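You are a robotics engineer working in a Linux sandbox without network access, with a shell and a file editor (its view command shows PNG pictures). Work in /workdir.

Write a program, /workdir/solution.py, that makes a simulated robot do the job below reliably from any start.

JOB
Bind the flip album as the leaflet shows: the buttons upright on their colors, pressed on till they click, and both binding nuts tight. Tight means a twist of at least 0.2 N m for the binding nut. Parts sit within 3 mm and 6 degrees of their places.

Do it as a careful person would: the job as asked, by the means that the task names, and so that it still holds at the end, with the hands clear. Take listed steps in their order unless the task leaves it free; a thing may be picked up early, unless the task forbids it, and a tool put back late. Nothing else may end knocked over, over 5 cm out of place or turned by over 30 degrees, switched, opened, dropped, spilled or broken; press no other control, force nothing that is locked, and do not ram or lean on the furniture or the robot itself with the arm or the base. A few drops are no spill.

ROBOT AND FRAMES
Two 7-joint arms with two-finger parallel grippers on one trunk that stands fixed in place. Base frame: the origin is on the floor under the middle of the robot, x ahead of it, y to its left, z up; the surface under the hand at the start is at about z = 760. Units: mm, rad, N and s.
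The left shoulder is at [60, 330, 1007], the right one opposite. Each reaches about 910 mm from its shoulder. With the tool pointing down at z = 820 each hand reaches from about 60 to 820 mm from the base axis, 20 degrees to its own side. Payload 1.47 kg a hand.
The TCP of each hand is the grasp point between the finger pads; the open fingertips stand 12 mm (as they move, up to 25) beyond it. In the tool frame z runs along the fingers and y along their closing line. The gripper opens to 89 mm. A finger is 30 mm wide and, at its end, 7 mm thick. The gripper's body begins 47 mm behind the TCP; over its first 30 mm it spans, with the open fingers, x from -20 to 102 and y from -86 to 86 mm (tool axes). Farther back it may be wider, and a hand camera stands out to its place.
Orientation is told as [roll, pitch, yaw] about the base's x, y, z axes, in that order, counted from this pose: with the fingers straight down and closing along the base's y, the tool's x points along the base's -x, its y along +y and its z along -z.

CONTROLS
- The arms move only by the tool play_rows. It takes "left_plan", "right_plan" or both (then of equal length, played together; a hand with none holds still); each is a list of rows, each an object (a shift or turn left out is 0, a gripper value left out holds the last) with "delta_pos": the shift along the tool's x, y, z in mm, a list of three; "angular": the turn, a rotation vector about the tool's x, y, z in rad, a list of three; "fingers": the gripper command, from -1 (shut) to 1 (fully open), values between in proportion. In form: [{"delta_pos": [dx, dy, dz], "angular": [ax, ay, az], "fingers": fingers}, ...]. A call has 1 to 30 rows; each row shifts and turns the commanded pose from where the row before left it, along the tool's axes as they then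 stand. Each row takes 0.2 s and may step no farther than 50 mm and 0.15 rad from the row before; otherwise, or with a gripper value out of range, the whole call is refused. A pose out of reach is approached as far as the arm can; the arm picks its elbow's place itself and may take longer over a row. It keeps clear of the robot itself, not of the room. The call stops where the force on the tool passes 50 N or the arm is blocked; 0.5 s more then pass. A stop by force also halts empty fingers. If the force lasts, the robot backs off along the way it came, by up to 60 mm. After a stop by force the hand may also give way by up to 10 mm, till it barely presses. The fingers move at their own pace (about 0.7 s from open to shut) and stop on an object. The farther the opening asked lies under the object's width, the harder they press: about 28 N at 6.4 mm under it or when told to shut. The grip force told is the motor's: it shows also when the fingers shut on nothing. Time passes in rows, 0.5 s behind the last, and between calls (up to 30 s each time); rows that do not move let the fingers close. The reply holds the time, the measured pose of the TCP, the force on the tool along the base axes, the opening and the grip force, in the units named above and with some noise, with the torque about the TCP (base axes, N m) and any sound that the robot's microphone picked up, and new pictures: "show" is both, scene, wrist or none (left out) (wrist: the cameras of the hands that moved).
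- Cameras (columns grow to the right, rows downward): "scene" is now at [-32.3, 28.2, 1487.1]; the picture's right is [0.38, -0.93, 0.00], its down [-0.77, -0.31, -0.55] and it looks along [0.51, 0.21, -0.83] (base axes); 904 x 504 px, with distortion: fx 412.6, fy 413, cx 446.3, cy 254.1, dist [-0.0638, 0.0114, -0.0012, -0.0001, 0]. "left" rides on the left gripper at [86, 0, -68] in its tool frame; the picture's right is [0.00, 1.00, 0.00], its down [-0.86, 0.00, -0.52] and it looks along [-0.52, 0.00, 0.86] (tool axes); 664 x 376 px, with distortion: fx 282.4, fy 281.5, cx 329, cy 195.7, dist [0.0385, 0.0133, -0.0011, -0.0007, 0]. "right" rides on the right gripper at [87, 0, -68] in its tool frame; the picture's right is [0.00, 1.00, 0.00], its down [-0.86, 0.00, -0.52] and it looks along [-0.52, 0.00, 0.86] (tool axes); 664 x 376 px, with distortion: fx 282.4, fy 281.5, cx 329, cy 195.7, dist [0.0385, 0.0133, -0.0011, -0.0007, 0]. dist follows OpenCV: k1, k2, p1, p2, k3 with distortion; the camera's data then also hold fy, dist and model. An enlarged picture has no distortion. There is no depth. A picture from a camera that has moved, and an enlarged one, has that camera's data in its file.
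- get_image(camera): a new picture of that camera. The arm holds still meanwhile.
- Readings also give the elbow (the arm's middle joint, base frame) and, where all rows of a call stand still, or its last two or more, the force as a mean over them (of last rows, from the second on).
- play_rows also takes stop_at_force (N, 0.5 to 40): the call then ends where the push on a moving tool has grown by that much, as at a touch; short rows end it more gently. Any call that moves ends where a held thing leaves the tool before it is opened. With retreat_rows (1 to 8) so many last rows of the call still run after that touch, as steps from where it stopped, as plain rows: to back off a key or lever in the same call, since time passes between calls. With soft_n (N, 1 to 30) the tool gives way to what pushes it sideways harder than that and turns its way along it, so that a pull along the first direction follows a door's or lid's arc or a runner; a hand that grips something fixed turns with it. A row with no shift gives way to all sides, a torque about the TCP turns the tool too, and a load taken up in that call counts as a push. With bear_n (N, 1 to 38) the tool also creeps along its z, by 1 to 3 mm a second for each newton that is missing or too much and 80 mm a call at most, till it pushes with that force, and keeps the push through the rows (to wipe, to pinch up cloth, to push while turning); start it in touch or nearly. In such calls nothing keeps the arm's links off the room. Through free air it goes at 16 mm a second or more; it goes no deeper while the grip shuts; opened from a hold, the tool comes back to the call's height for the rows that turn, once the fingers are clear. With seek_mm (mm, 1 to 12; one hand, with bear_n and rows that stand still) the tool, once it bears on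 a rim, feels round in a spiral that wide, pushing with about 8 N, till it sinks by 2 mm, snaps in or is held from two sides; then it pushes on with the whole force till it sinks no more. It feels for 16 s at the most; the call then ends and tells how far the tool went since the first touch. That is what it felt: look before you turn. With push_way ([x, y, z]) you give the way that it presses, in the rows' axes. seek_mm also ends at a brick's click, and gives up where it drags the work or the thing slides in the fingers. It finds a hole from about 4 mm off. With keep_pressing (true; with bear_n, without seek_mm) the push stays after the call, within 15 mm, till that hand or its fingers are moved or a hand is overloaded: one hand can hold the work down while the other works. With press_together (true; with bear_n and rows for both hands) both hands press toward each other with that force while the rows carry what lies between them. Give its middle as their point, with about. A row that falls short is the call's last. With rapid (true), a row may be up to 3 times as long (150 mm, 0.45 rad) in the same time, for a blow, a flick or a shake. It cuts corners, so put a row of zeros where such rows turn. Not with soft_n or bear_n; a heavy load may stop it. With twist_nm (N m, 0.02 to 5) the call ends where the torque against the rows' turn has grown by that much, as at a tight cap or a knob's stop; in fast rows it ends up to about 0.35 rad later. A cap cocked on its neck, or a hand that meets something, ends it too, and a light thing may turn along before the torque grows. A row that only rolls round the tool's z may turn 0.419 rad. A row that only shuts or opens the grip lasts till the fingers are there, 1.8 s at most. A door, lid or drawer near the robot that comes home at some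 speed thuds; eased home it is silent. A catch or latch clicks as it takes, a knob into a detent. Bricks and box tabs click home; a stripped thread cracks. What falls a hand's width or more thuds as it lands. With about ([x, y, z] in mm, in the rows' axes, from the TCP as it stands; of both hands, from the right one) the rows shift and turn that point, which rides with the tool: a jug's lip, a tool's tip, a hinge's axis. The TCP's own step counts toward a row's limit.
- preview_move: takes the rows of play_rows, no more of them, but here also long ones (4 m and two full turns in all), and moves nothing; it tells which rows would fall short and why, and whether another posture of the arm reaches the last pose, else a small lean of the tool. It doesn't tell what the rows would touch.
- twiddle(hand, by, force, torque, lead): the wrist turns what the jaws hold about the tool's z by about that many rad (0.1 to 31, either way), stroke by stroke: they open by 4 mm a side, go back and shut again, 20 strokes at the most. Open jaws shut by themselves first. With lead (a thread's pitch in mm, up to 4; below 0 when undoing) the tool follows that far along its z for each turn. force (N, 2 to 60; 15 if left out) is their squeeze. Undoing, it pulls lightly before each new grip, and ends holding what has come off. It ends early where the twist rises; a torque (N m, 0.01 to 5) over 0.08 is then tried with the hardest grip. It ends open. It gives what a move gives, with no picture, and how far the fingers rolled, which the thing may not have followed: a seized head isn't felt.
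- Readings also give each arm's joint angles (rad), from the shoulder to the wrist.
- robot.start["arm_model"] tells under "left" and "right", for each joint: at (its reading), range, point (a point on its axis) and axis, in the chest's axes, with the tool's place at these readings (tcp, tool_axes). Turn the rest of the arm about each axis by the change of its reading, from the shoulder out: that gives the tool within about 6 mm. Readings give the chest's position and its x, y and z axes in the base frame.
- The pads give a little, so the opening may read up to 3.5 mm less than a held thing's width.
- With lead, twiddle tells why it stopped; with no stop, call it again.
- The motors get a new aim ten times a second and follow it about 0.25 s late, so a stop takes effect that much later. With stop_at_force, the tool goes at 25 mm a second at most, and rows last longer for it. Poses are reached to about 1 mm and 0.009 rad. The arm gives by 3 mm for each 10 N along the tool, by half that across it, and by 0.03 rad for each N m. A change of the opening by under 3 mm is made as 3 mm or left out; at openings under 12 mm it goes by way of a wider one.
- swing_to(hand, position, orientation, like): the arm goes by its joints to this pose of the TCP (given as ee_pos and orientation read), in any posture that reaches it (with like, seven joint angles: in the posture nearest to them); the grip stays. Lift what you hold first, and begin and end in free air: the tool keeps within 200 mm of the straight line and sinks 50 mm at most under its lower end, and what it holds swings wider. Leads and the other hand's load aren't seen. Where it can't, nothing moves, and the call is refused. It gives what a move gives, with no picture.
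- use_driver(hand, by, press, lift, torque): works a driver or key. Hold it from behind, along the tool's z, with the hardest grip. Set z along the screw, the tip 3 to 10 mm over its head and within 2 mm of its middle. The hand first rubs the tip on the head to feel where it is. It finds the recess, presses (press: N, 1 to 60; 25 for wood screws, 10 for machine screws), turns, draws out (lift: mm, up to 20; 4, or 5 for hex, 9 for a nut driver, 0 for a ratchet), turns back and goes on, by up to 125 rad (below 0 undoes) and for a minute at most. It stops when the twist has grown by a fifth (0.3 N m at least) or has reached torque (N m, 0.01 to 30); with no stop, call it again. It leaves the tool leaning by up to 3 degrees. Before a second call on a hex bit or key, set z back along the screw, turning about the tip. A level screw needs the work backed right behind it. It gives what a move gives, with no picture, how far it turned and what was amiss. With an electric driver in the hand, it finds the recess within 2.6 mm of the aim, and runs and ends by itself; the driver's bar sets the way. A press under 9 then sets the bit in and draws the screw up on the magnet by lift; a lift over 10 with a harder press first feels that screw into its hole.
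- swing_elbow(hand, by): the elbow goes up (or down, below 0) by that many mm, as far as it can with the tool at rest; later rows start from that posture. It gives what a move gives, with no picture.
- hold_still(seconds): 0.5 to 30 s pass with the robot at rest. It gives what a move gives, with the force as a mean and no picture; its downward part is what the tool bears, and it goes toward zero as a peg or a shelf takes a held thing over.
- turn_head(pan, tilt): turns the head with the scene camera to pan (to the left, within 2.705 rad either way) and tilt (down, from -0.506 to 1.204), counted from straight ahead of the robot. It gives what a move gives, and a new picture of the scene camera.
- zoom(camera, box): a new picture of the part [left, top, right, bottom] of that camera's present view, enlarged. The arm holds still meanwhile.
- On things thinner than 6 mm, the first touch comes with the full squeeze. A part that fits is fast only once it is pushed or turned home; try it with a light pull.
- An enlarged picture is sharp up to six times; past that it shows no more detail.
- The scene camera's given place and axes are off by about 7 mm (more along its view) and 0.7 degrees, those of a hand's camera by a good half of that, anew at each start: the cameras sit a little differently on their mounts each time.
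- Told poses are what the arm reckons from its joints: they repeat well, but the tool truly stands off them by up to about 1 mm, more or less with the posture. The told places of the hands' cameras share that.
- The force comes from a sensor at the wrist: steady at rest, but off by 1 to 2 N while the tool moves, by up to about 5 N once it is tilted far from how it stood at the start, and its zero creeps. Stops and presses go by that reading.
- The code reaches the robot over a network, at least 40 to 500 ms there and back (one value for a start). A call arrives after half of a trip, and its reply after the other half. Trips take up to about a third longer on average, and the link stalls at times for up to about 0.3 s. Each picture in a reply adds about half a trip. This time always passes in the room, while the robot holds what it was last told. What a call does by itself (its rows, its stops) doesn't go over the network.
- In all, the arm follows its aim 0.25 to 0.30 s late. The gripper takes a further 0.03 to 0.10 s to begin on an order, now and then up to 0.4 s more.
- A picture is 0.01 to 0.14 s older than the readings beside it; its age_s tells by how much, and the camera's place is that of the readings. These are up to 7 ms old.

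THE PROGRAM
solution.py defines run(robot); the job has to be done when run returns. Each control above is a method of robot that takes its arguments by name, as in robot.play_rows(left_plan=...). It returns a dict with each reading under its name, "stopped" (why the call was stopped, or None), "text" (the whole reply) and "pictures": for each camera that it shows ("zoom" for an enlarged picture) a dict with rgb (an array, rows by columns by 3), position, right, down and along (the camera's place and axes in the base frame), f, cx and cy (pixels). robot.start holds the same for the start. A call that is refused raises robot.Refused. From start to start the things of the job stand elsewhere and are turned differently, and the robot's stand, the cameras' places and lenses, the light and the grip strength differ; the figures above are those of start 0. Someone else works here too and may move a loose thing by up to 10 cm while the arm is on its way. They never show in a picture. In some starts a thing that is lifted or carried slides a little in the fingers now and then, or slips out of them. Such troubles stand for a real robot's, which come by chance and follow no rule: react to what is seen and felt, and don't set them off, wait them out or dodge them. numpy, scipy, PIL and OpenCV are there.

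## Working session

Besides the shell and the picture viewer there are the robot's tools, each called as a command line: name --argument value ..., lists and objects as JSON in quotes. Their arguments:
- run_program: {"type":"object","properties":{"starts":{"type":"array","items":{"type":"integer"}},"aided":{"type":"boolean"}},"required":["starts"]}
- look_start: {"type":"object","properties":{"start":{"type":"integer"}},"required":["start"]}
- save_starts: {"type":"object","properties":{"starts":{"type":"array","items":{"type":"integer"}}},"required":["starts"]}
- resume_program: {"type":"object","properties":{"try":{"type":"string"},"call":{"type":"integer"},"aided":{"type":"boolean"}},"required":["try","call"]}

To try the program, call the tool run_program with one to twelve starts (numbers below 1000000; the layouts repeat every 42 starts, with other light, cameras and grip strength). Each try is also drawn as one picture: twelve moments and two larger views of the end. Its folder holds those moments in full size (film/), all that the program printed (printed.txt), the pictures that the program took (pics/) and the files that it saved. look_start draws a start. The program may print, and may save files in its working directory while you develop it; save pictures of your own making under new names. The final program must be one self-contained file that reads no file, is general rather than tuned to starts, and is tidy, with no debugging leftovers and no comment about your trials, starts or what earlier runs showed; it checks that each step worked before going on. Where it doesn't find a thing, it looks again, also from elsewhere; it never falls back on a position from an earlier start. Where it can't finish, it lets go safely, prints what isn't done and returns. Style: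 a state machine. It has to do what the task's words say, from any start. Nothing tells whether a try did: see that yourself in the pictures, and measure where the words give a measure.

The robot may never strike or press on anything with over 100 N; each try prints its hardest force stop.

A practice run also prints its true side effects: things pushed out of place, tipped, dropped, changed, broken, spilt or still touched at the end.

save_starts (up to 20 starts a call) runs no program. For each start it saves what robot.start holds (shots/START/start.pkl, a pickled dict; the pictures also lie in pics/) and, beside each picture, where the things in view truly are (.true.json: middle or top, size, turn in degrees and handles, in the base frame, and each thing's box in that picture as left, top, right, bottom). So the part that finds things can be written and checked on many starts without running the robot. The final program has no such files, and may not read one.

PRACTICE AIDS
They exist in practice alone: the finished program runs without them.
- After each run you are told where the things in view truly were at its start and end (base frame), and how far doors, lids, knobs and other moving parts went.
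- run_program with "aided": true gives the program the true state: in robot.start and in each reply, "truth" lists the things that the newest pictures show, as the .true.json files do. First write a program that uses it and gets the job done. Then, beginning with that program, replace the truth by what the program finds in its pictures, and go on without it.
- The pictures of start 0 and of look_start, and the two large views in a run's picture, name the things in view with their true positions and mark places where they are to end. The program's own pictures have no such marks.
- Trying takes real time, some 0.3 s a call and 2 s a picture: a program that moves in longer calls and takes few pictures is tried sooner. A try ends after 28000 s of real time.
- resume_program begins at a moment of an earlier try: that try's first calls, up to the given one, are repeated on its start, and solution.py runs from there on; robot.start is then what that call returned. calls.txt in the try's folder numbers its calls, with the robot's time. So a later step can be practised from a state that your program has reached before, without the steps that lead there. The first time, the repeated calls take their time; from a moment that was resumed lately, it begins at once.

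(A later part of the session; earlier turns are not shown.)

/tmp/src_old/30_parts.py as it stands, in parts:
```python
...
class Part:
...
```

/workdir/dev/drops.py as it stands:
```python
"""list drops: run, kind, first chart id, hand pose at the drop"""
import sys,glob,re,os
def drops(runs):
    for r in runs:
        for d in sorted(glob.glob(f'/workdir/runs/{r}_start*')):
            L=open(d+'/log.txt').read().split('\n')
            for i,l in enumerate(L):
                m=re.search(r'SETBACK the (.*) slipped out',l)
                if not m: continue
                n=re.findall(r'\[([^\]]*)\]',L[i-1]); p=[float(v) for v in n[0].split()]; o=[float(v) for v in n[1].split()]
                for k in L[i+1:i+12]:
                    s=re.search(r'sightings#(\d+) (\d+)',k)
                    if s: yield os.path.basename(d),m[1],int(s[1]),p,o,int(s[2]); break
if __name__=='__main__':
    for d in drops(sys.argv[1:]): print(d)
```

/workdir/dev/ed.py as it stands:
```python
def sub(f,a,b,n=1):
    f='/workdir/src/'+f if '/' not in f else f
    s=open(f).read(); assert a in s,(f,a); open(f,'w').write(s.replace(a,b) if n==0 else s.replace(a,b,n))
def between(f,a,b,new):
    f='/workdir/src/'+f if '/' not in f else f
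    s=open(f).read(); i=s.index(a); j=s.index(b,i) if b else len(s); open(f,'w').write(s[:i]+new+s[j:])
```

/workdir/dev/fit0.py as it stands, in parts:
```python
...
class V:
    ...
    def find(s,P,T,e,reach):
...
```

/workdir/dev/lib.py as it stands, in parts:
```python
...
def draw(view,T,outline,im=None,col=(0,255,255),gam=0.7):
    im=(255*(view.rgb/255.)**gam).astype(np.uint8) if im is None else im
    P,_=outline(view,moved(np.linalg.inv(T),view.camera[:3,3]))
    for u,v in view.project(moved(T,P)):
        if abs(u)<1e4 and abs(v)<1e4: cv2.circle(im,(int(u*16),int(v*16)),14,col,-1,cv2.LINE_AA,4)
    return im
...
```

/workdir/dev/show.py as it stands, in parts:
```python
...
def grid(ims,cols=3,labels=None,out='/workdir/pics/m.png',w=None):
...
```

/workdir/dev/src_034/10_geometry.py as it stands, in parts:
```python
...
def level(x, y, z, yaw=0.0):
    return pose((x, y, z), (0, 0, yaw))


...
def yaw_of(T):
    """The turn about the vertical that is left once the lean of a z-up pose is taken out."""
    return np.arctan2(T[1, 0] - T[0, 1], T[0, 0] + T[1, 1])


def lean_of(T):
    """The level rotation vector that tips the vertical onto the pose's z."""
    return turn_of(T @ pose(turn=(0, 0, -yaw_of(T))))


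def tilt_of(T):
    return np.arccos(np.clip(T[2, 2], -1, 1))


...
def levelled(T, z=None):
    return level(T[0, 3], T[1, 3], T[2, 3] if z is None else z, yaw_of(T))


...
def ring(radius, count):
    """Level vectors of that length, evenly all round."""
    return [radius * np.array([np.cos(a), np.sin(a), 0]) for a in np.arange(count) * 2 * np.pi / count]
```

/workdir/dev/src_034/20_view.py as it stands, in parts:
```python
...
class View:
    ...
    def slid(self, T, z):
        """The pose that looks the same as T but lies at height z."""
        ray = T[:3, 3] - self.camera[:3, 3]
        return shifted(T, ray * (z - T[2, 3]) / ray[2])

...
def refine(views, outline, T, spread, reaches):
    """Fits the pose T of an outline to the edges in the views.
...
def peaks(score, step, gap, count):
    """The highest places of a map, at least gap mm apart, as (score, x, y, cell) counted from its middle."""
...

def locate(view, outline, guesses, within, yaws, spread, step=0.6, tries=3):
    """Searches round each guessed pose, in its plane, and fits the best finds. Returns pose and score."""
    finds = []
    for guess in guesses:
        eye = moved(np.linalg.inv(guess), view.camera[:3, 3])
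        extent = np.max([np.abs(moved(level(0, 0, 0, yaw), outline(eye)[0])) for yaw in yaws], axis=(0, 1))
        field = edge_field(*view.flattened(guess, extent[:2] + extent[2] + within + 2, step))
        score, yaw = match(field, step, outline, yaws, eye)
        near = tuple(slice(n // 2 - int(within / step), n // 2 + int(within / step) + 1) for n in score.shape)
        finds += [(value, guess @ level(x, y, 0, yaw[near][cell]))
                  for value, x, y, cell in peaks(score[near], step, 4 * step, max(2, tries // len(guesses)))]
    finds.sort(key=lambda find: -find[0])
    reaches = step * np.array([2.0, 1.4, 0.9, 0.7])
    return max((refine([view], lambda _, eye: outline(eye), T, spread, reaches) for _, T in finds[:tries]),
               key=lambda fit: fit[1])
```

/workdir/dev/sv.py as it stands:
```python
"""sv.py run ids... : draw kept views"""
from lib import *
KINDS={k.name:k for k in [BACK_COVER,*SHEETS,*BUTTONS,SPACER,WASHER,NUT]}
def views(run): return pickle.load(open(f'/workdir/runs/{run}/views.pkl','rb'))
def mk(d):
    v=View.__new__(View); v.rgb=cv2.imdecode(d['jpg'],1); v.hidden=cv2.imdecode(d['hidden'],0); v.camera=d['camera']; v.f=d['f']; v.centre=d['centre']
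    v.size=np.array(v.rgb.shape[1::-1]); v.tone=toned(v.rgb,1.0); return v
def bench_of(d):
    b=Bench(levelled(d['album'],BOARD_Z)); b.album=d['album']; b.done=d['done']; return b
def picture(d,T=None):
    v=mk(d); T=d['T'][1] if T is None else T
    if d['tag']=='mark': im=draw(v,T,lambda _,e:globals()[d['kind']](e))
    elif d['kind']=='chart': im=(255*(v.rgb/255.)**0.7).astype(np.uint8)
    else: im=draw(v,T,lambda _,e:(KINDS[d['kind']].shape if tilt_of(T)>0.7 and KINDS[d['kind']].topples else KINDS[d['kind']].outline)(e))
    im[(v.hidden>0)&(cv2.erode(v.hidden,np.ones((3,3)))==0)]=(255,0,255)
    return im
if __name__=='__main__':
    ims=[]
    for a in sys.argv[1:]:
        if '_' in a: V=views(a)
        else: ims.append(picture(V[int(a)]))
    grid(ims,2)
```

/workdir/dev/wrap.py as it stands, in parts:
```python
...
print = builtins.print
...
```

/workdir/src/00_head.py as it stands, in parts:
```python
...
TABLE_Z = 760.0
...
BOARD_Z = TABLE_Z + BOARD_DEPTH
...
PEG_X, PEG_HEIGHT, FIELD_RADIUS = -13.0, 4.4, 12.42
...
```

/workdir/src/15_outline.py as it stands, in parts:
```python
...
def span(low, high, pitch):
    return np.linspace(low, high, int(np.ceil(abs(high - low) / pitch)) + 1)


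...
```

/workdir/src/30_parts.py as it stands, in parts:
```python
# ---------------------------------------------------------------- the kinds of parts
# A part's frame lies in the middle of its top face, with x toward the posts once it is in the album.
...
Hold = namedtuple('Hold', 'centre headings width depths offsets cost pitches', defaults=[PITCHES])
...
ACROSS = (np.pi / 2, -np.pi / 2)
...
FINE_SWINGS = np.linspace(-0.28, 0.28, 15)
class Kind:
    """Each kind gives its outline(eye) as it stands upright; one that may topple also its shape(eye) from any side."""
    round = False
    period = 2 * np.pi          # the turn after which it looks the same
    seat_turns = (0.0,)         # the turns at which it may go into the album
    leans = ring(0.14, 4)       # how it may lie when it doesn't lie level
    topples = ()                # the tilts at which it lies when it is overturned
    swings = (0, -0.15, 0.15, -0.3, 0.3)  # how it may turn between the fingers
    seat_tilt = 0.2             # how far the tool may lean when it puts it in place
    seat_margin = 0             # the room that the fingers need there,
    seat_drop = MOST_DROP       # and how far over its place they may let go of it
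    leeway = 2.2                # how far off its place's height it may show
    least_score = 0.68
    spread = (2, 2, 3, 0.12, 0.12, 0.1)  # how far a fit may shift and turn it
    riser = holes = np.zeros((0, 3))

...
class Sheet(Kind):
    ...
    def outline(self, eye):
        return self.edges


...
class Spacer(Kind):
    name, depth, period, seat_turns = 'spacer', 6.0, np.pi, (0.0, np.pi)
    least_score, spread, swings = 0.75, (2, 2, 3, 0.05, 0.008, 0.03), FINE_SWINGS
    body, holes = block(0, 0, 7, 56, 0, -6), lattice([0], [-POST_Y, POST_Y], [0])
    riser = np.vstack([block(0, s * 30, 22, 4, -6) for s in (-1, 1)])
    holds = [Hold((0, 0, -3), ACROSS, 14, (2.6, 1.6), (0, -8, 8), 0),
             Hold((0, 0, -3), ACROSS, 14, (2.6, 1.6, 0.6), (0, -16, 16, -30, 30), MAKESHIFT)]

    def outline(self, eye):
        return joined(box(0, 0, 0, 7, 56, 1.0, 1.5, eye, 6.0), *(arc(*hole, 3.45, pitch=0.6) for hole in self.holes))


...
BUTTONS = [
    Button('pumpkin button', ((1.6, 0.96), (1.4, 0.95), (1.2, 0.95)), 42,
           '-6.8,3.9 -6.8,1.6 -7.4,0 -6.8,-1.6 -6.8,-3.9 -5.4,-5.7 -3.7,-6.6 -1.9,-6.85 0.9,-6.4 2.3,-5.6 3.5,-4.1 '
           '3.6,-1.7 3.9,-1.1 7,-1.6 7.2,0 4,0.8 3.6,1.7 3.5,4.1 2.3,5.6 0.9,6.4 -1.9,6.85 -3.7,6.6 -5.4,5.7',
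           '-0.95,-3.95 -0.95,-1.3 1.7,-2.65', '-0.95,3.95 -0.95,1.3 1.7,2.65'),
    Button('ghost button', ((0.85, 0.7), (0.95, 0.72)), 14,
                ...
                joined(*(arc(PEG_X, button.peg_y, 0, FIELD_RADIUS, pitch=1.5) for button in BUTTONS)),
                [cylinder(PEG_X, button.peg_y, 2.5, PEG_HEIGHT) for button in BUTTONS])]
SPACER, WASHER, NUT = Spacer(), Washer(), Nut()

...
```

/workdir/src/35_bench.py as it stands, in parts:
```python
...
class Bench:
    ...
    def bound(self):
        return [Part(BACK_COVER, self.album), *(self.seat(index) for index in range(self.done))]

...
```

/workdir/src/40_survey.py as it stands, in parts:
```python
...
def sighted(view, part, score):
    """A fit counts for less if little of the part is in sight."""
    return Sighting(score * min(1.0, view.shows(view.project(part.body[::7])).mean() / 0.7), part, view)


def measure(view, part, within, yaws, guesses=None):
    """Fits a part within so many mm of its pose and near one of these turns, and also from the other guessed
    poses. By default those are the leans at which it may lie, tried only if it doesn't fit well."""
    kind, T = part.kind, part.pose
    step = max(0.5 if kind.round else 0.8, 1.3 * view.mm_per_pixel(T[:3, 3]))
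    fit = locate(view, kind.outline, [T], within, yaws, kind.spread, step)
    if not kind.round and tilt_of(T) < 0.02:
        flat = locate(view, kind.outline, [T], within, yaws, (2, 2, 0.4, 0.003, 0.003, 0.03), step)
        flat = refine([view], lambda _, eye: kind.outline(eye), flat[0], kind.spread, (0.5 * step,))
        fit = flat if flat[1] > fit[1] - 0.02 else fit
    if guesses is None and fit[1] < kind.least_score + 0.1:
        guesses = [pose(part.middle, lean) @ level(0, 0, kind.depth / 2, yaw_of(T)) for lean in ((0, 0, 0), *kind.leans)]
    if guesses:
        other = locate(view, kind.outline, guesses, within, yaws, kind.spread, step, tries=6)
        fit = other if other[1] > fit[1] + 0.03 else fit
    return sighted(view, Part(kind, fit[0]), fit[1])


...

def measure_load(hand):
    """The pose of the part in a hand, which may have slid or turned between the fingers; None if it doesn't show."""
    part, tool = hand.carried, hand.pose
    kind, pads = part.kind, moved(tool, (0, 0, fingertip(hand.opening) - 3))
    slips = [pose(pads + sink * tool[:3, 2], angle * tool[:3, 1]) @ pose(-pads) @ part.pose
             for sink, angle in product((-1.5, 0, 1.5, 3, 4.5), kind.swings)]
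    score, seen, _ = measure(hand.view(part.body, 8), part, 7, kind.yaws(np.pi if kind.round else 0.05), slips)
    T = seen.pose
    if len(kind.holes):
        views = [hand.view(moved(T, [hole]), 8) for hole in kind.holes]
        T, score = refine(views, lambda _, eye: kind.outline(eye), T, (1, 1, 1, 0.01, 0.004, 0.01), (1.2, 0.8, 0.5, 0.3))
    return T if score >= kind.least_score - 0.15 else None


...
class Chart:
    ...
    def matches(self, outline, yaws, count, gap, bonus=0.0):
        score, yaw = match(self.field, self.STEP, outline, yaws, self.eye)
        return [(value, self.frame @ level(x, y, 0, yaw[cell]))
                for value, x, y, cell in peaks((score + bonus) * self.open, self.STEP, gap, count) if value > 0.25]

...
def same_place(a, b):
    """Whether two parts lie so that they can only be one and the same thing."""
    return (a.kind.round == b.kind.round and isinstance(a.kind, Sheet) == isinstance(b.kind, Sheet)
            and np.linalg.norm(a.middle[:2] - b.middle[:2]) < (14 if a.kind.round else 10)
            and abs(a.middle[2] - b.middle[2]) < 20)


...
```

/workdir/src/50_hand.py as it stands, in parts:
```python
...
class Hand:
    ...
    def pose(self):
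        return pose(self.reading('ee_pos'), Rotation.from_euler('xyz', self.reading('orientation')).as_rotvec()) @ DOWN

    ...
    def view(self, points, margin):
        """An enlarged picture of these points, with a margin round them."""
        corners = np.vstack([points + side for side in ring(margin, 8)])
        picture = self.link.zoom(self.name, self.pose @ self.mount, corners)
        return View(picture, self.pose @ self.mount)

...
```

View /workdir/pics/m.png

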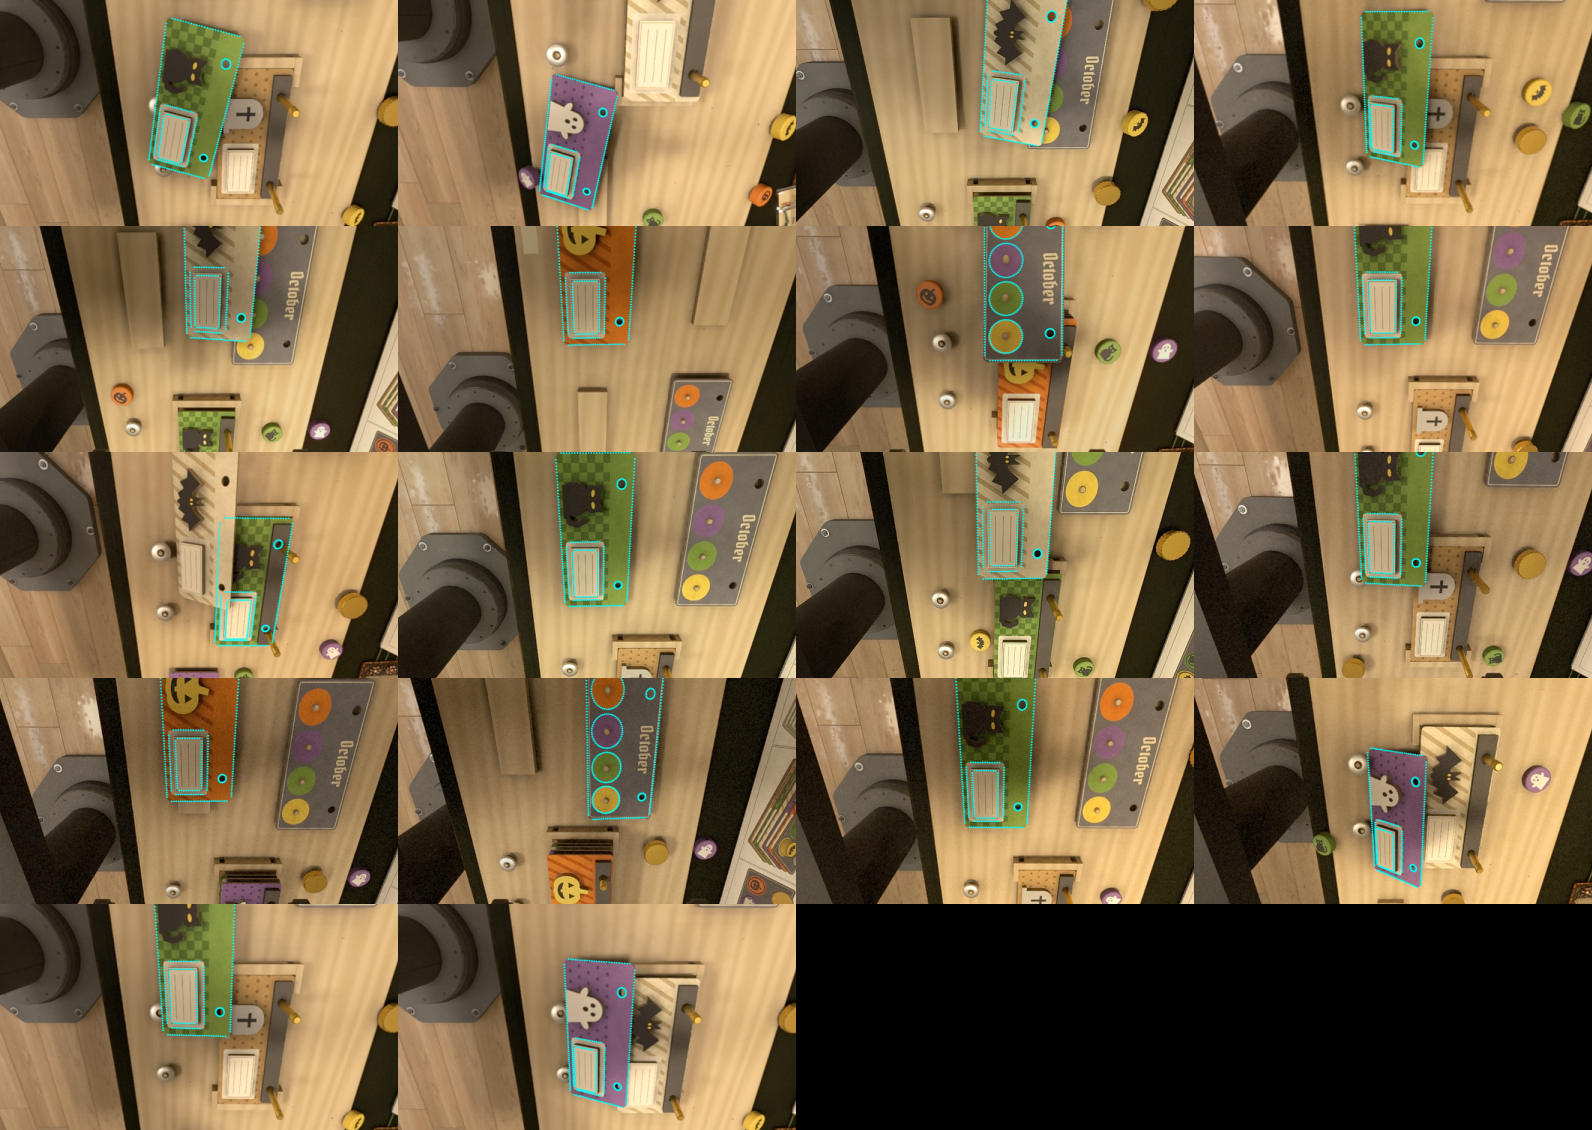

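```bash
cd /workdir; cp -r src dev/src_039; PYTHONPATH=dev python - <<'E'
from ed import *
# locate with a filter
sub('20_view.py','''def locate(view, outline, guesses, within, yaws, spread, step=0.6, tries=3):
    """Searches round each guessed pose, in its plane, and fits the best finds. Returns pose and score."""
    finds = []
''','''def candidates(view, outline, guesses, within, yaws, step, count):
    """Searches round each guessed pose, in its plane, for so many matches. Returns their poses, best first."""
    finds = []
''')
between('20_view.py',"        finds += [(value, guess @ level","# ------" if False else None,'''        finds += [(value, guess @ level(x, y, 0, yaw[near][cell]))
                  for value, x, y, cell in peaks(score[near], step, 4 * step, count)]
    return [T for _, T in sorted(finds, key=lambda find: -find[0])]


def polished(view, outline, T, spread, step):
    """Fits a match that was found on a grid of that step. Returns pose and score."""
    return refine([view], lambda _, eye: outline(eye), T, spread, step * np.array([2.0, 1.4, 0.9, 0.7]))


def locate(view, outline, guesses, within, yaws, spread, step=0.6, tries=3):
    """The best fit (pose and score) round the guessed poses."""
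    finds = candidates(view, outline, guesses, within, yaws, step, max(2, tries // len(guesses)))
    return max((polished(view, outline, T, spread, step) for T in finds[:tries]), key=lambda fit: fit[1])


''')
sub('40_survey.py','''def measure_load(hand):''','''def find_fallen(view, part, known):
    """Fits a sheet or a spacer that has fallen from about this pose. It may lean steeply, or lie high up on the album."""
    kind, below = part.kind, levelled(part.pose, BOARD_Z + 20)
    planes = [pose(view.slid(below, BOARD_Z + z)[:3, 3], lean) @ level(0, 0, 0, yaw_of(below))
              for slope, count in ((0, 1), (0.2, 6), (0.4, 12), (0.6, 12)) for lean in ring(slope, count)
              for z in np.arange(4 - 80 * slope, 66 + 50 * slope, 15)]
    fits = []
    for T in candidates(view, kind.outline, planes, 80, span(-kind.spin, kind.spin, 0.07), 2.5, 2):
        if len(fits) < 16 and T[2, 3] > TABLE_Z - 10 and not any(same_place(Part(kind, T), other) for other in known):
            T, _ = polished(view, kind.outline, T, (6, 6, 12, 0.15, 0.15, 0.06), 2.5)
            T, score = polished(view, kind.outline, T, kind.spread, 0.8)
            new = T[2, 3] > TABLE_Z - 5 and not any(same_place(Part(kind, T), other) for other in known)
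            fits.append(sighted(view, Part(kind, T), score * new))
    return max(fits, key=lambda fit: fit.score)


def measure_load(hand):''')
sub('40_survey.py','''        guesses = [pose(part.middle, lean) @ level(0, 0, kind.depth / 2, yaw_of(T)) for lean in ((0, 0, 0), *kind.leans)]
''','''        guesses = [pose(part.middle, lean + own) @ level(0, 0, kind.depth / 2, yaw_of(T))
                   for lean, own in product(ring(0, 1) + kind.leans, ring(0, 1) + [lean_of(T)] * int(tilt_of(T) > 0.1))]
''')
sub('30_parts.py','''    swings = (0, -0.15''','''    spin = 0.45                 # how far it may turn as it falls
    swings = (0, -0.15''')
sub('30_parts.py','''    least_score, spread, swings = 0.75, (2, 2, 3, 0.05, 0.008, 0.03), FINE_SWINGS''','''    least_score, spread, swings, spin = 0.75, (2, 2, 3, 0.05, 0.008, 0.03), FINE_SWINGS, 1.0''')
sub('30_parts.py','''for button in BUTTONS])]
SPACER''','''for button in BUTTONS],
                [Hold((PEG_X, 0, 2.2), ACROSS, 5, (1.7,), (0,), 2.5, (0,))])]
SPACER''')
E
tail -25 src/20_view.py; ./build.sh; cat > dev/f1.py <<'E'
from sv import *
from drops import drops
ims=[]
for run,kn,i,p,o,n in drops(sys.argv[2:]):
    k=KINDS[kn]
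    if k.round or (k is SPACER)!=(sys.argv[1]=='s'): continue
    d=views(run)[i]; v=mk(d); t0=time.time()
    yaw=o[2]-np.pi/2 if abs(o[2]-np.pi/2)<1.5 else o[2]+np.pi/2
    s=find_fallen(v,Part(k,level(*p,yaw)),bench_of(d).bound()); T2=s.part.pose
    print(run,kn,i,n,f'{s.score:.2f}',(T2[:3,3]-[p[0],p[1],BOARD_Z]).round(1),np.degrees(lean_of(T2)[:2]).round(),f'yaw {np.degrees(yaw_of(T2)-yaw):.0f} {time.time()-t0:.1f}s',flush=True)
    ims.append(cv2.resize(draw(v,T2,lambda _,e:k.outline(e)),None,fx=0.6,fy=0.6,interpolation=cv2.INTER_AREA))
if sys.argv[1]=='s': grid(ims,4)
E
cd dev; export OMP_NUM_THREADS=1; (python f1.py p 028 034 039 > /tmp/a.txt 2>&1 & python f1.py s 038 039 > /tmp/b.txt 2>&1; wait); cat /tmp/a.txt /tmp/b.txt
```

```text
def candidates(view, outline, guesses, within, yaws, step, count):
    """Searches round each guessed pose, in its plane, for so many matches. Returns their poses, best first."""
    finds = []
    for guess in guesses:
        eye = moved(np.linalg.inv(guess), view.camera[:3, 3])
        extent = np.max([np.abs(moved(level(0, 0, 0, yaw), outline(eye)[0])) for yaw in yaws], axis=(0, 1))
        field = edge_field(*view.flattened(guess, extent[:2] + extent[2] + within + 2, step))
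        score, yaw = match(field, step, outline, yaws, eye)
        near = tuple(slice(n // 2 - int(within / step), n // 2 + int(within / step) + 1) for n in score.shape)
        finds += [(value, guess @ level(x, y, 0, yaw[near][cell]))
                  for value, x, y, cell in peaks(score[near], step, 4 * step, count)]
    return [T for _, T in sorted(finds, key=lambda find: -find[0])]


def polished(view, outline, T, spread, step):
    """Fits a match that was found on a grid of that step. Returns pose and score."""
    return refine([view], lambda _, eye: outline(eye), T, spread, step * np.array([2.0, 1.4, 0.9, 0.7]))


def locate(view, outline, guesses, within, yaws, spread, step=0.6, tries=3):
    """The best fit (pose and score) round the guessed poses."""
    finds = candidates(view, outline, guesses, within, yaws, step, max(2, tries // len(guesses)))
    return max((polished(view, outline, T, spread, step) for T in finds[:tries]), key=lambda fit: fit[1])


028_start7 green page 14 0 0.82 [-8.2  5.8 21.2] [ 1. -8.] yaw -13 9.6s
028_start7 purple page 40 1 0.86 [-23.1 -33.6  12.1] [ -2. -15.] yaw -12 9.1s
034_start18 cream page 21 1 0.87 [18.5 33.3 11.5] [  0. -15.] yaw -6 9.3s
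039_start45 green page 11 0 0.81 [ 1.  14.3 13.8] [ -0. -26.] yaw -0 9.9s
039_start46 cream page 27 0 0.68 [16.6 51.2  9.1] [  1. -13.] yaw 0 9.4s
039_start46 orange page 66 1 0.92 [-0.3 50.2 11.1] [-0.  3.] yaw -0 9.2s
039_start46 front cover 78 0 0.77 [20.4 44.2 30.2] [-28.  -2.] yaw 1 8.9s
039_start47 green page 11 1 0.80 [-0.1 47.5 11.5] [-3.  4.] yaw 0 9.2s
039_start47 cream page 38 0 0.70 [ 3.1 19.  19.9] [  1. -36.] yaw 1 9.2s
039_start48 green page 11 1 0.87 [-1.  21.3 10.8] [0. 1.] yaw 1 9.4s
039_start50 cream page 27 0 0.80 [14.9 46.9 19.7] [-5.  3.] yaw 0 9.2s
039_start51 green page 16 1 0.86 [-0.4 37.4 15.9] [-3. -7.] yaw 0 9.3s
039_start51 orange page 58 1 0.86 [ 0.1 44.5 11.5] [-0.  2.] yaw -0 9.1s
039_start51 front cover 70 1 0.87 [20.7 28.2 11.1] [-0.  5.] yaw -0 9.2s
039_start53 green page 11 1 0.87 [-0.4 24.4 10.4] [-0.  1.] yaw -0 9.4s
039_start53 purple page 33 0 0.75 [  0.8 -27.8  23.1] [  2. -37.] yaw 0 9.2s
039_start7 green page 17 1 0.81 [-3.5 46.1 16.4] [-5. -6.] yaw 1 9.5s
039_start7 purple page 43 0 0.80 [ -0.7 -14.9  27.9] [ -0. -25.] yaw -1 9.4s
038_start43 spacer 46 1 0.93 [ -2.6 -44.4   6.2] [ 0. -1.] yaw -0 19.9s
038_start7 spacer 6 1 0.68 [-1.4 -5.5 39.7] [ 14. -24.] yaw -5 19.8s
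039_start46 spacer 6 0 0.84 [ 80.8 -44.1  12. ] [-1. -0.] yaw -0 19.9s
039_start46 spacer 41 1 0.91 [ -9.8 -37.7   5.3] [1. 1.] yaw 0 19.7s
039_start46 spacer 59 1 0.87 [  4.9 -46.3   3.9] [-0.  0.] yaw 1 19.9s
039_start47 spacer 18 1 0.94 [  2.3 -20.7   3.2] [-2. -1.] yaw -12 19.4s
039_start50 spacer 6 0 0.92 [ 44.3 -23.   13.8] [0. 3.] yaw -1 19.3s
039_start50 spacer 55 0 0.69 [ 96.7 -36.1  29. ] [  7. -28.] yaw 0 19.8s
039_start51 spacer 6 1 0.95 [ 81.9 -45.2  12.5] [-1. -0.] yaw -0 19.3s
039_start51 spacer 23 1 0.91 [ 43.1 -48.5  13.8] [ 0. -0.] yaw 0 19.5s
039_start51 spacer 38 1 0.75 [-78.1   0.7  28.5] [  1. -21.] yaw -0 19.1s
039_start7 spacer 6 0 0.93 [ 80.9 -47.7  14.4] [-0. -1.] yaw -0 18.7s
039_start7 spacer 24 1 0.74 [ -1.2 -25.2  41.9] [ 12. -29.] yaw -5 19.4s
039_start7 spacer 36 1 0.69 [ 14.6 -43.2  37.2] [  8. -31.] yaw -8 20.4s
```

```bash
cd /workdir; ls; wc -l src/*; cat build.sh; cat dev/wrap.py
```

```text
build.sh
dev
pics
runs
shots
solution.py
src
start0
    72 src/00_head.py
    62 src/10_geometry.py
    93 src/15_outline.py
   182 src/20_view.py
   227 src/30_parts.py
   104 src/35_bench.py
   284 src/40_survey.py
   337 src/50_hand.py
   151 src/60_plan.py
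   507 src/70_job.py
  2019 total
#!/bin/bash
cd /workdir
cat src/[0-9]*.py > solution.py
[ "$1" = final ] || cat dev/wrap.py >> solution.py
python -c "import ast;ast.parse(open('solution.py').read())"


# ================================================================ development wrapper
import pickle, time, traceback, builtins
print = builtins.print
np.set_printoptions(precision=2, suppress=True, linewidth=220)
_log = open('log.txt', 'w')
_job = None
_views = []
def log(*a):
    builtins.print(f"{_job.link.now['t']:7.1f}", *a, file=_log, flush=True)
def desc(T): return f'{T[:3,3]} yaw {np.degrees(yaw_of(T)):.1f} lean {np.round(np.degrees(lean_of(T)[:2]),1)}'
def truth_of(part):
    n = part.kind.name
    tt = [t for t in (_job.link.now.get('truth') or []) if t['name'].split()[0] == n.split()[0] or n in t['name']]
    if not tt: return ''
    c = part.middle + (part.pose[:3, 2] * 3 if 'page' in n else part.pose[:3, 2] * 2.2 if 'cover' in n else 0)
    t = min(tt, key=lambda t: np.linalg.norm(c - t['centre']))
    return f"| err {c - t['centre']} true yaw {t['yaw']} tilt {t['tilt']}"
def keep(tag, view, kind, T):
    _views.append(dict(tag=tag, t=_job.link.now['t'], jpg=cv2.imencode('.png', view.rgb)[1], camera=view.camera, f=view.f, centre=view.centre,
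                       hidden=cv2.imencode('.png', view.hidden)[1], kind=kind, T=T, done=_job.bench.done, album=_job.bench.album, truth=_job.link.now.get('truth'), tool=_job.hand.pose, opening=_job.hand.opening))
_measure, _find_album, _sightings, _find_mark = measure, find_album, sightings, find_mark
_quiet = [False]
def measure(view, part, *a, **k):
    s = _measure(view, part, *a, **k)
    if not _quiet[0]:
        d = np.linalg.inv(part.pose) @ s.part.pose
        log(f'   measure#{len(_views)}', part.kind.name, f'{s.score:.2f}', 'shift', s.part.pose[:3, 3] - part.pose[:3, 3], f'turn {np.degrees(turn_of(d))}', desc(s.part.pose), truth_of(s.part))
        keep('measure', view, part.kind.name, (part.pose, s.part.pose))
    return s
_measure_loose = measure_loose
def measure_loose(view, part, within):
    q, _quiet[0] = _quiet[0], True
    try: s = _measure_loose(view, part, within)
    finally: _quiet[0] = q
    if not q:
        log(f'   measure#{len(_views)}', part.kind.name, f'{s.score:.2f}', 'shift', s.part.middle - part.middle, f'tilt {np.degrees(tilt_of(s.part.pose)):.0f}', desc(s.part.pose), truth_of(s.part))
        keep('measure', view, part.kind.name, (part.pose, s.part.pose))
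    return s
def find_mark(hand, outline, T, *within):
    global locate
    l0 = locate
    def l1(view, *a, **k):
        o = l0(view, *a, **k)
        log(f'   mark#{len(_views)} {o[1]:.2f} shift', o[0][:3, 3] - T[:3, 3]); keep('mark', view, outline.__name__, (T, o[0])); return o
    locate = l1
    try: return _find_mark(hand, outline, T, *within)
    finally: locate = l0
def find_album(hand, bench, within):
    T = _find_album(hand, bench, within)
    log('   album shift', T[:3, 3] - bench.album[:3, 3], desc(T))
    return T
_refine = refine
def refine(views, outline, T, spread, reaches):
    o = _refine(views, outline, T, spread, reaches)
    if tuple(reaches) == (0.8, 0.5, 0.3):
        k = _job.hand.load.kind
        log(f'   holes#{len(_views)} {o[1]:.2f} shift', o[0][:3, 3] - T[:3, 3], 'turn', np.degrees(turn_of(np.linalg.inv(T) @ o[0])), truth_of(Part(k, o[0])))
        for v in views: keep('holes', v, k.name, (T, o[0]))
    return o
def sightings(charts, wanted, known):
    _quiet[0] = True
    try: out = _sightings(charts, wanted, known)
    finally: _quiet[0] = False
    log(f'   sightings#{len(_views)}', len(out), 'of', sum(wanted.values()), 'missing', [k.name for k in wanted - Counter(s.part.kind for s in out)])
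    for s in out:
        if len(out) < 6 or s.part.kind.round: log('      ', s.part.kind.name, f'{s.score:.2f}', desc(np.linalg.inv(_job.bench.board) @ s.part.pose), f'tilt {np.degrees(tilt_of(s.part.pose)):.0f}')
    for c in charts: keep('chart', c.view, 'chart', (c.relief.board, c.frame))
    return out
def run(robot):
    global _job, print
    job = _job = Job(robot)
    call = job.link.call
    ncalls = [0]
    def logged(control, **k):
        r = call(control, **k); ncalls[0] += 1
        h = next((n for n in ('left', 'right') if n + '_plan' in k or k.get('hand') == n), None)
        if h:
            log(f'      c{ncalls[0]}', control[:4], h[0], len(k.get(h + '_plan', [])), k.get('stop_at_force', k.get('twist_nm', '')), np.array(r[h + '_ee_pos']), np.array(r[h + '_orientation']), 'F', np.array(r[h + '_ft_force']), 'w', r[h + '_gripper_width'], r[h + '_grasp_force'],
                r.get('heard') or '', f"q {np.round(r[h + '_joint angles'], 1)}" if len(k.get(h + '_plan', [])) > 10 or control == 'swing_elbow' else '', f"Tz {r[h + '_torque'][2]}" if job.bench and job.bench.done > 15 else '', r.get('fingers rolled', ''), (r['stopped'] or '')[:110])
        return r
    job.link.call = logged
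    def traced(name):
        f = getattr(job, name)
        def g():
            log(name.upper(), f'step {job.bench.done if job.bench else -1} (after call {ncalls[0]})')
            t0 = time.process_time()
            try: nxt = f()
            except Setback as e:
                log('!! SETBACK', e); raise
            if name == 'choose' and job.plan and job.bench.done < 18:
                p = job.plan; g_ = p.grasp
                log('   plan', p.part.kind.name, g_.hand.name, p.way.upper(), 'gap', g_.gap, 'w', g_.width, 'G', desc(g_.tool @ DOWN), 'tool', desc(p.part.pose @ g_.tool @ DOWN), 'goal', desc(p.goal), f'cpu {time.process_time()-t0:.1f}')
            if name == 'calibrate': pass
            return nxt
        return g
    for name in 'survey register choose look drag pick carry unload slide set_down align insert press push swivel start_nut tighten let_go check search recover give_up finish'.split():
        if hasattr(job, name): setattr(job, name, traced(name))
    print_ = print
    print = lambda *a: None if str(a[0]).startswith('Setback') else print_(*a)
    try: job.run()
    except Exception:
        log(traceback.format_exc()); print(traceback.format_exc()[-600:])
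    log('END', job.bench and job.bench.done)
    pickle.dump(_views, open('views.pkl', 'wb'))
```

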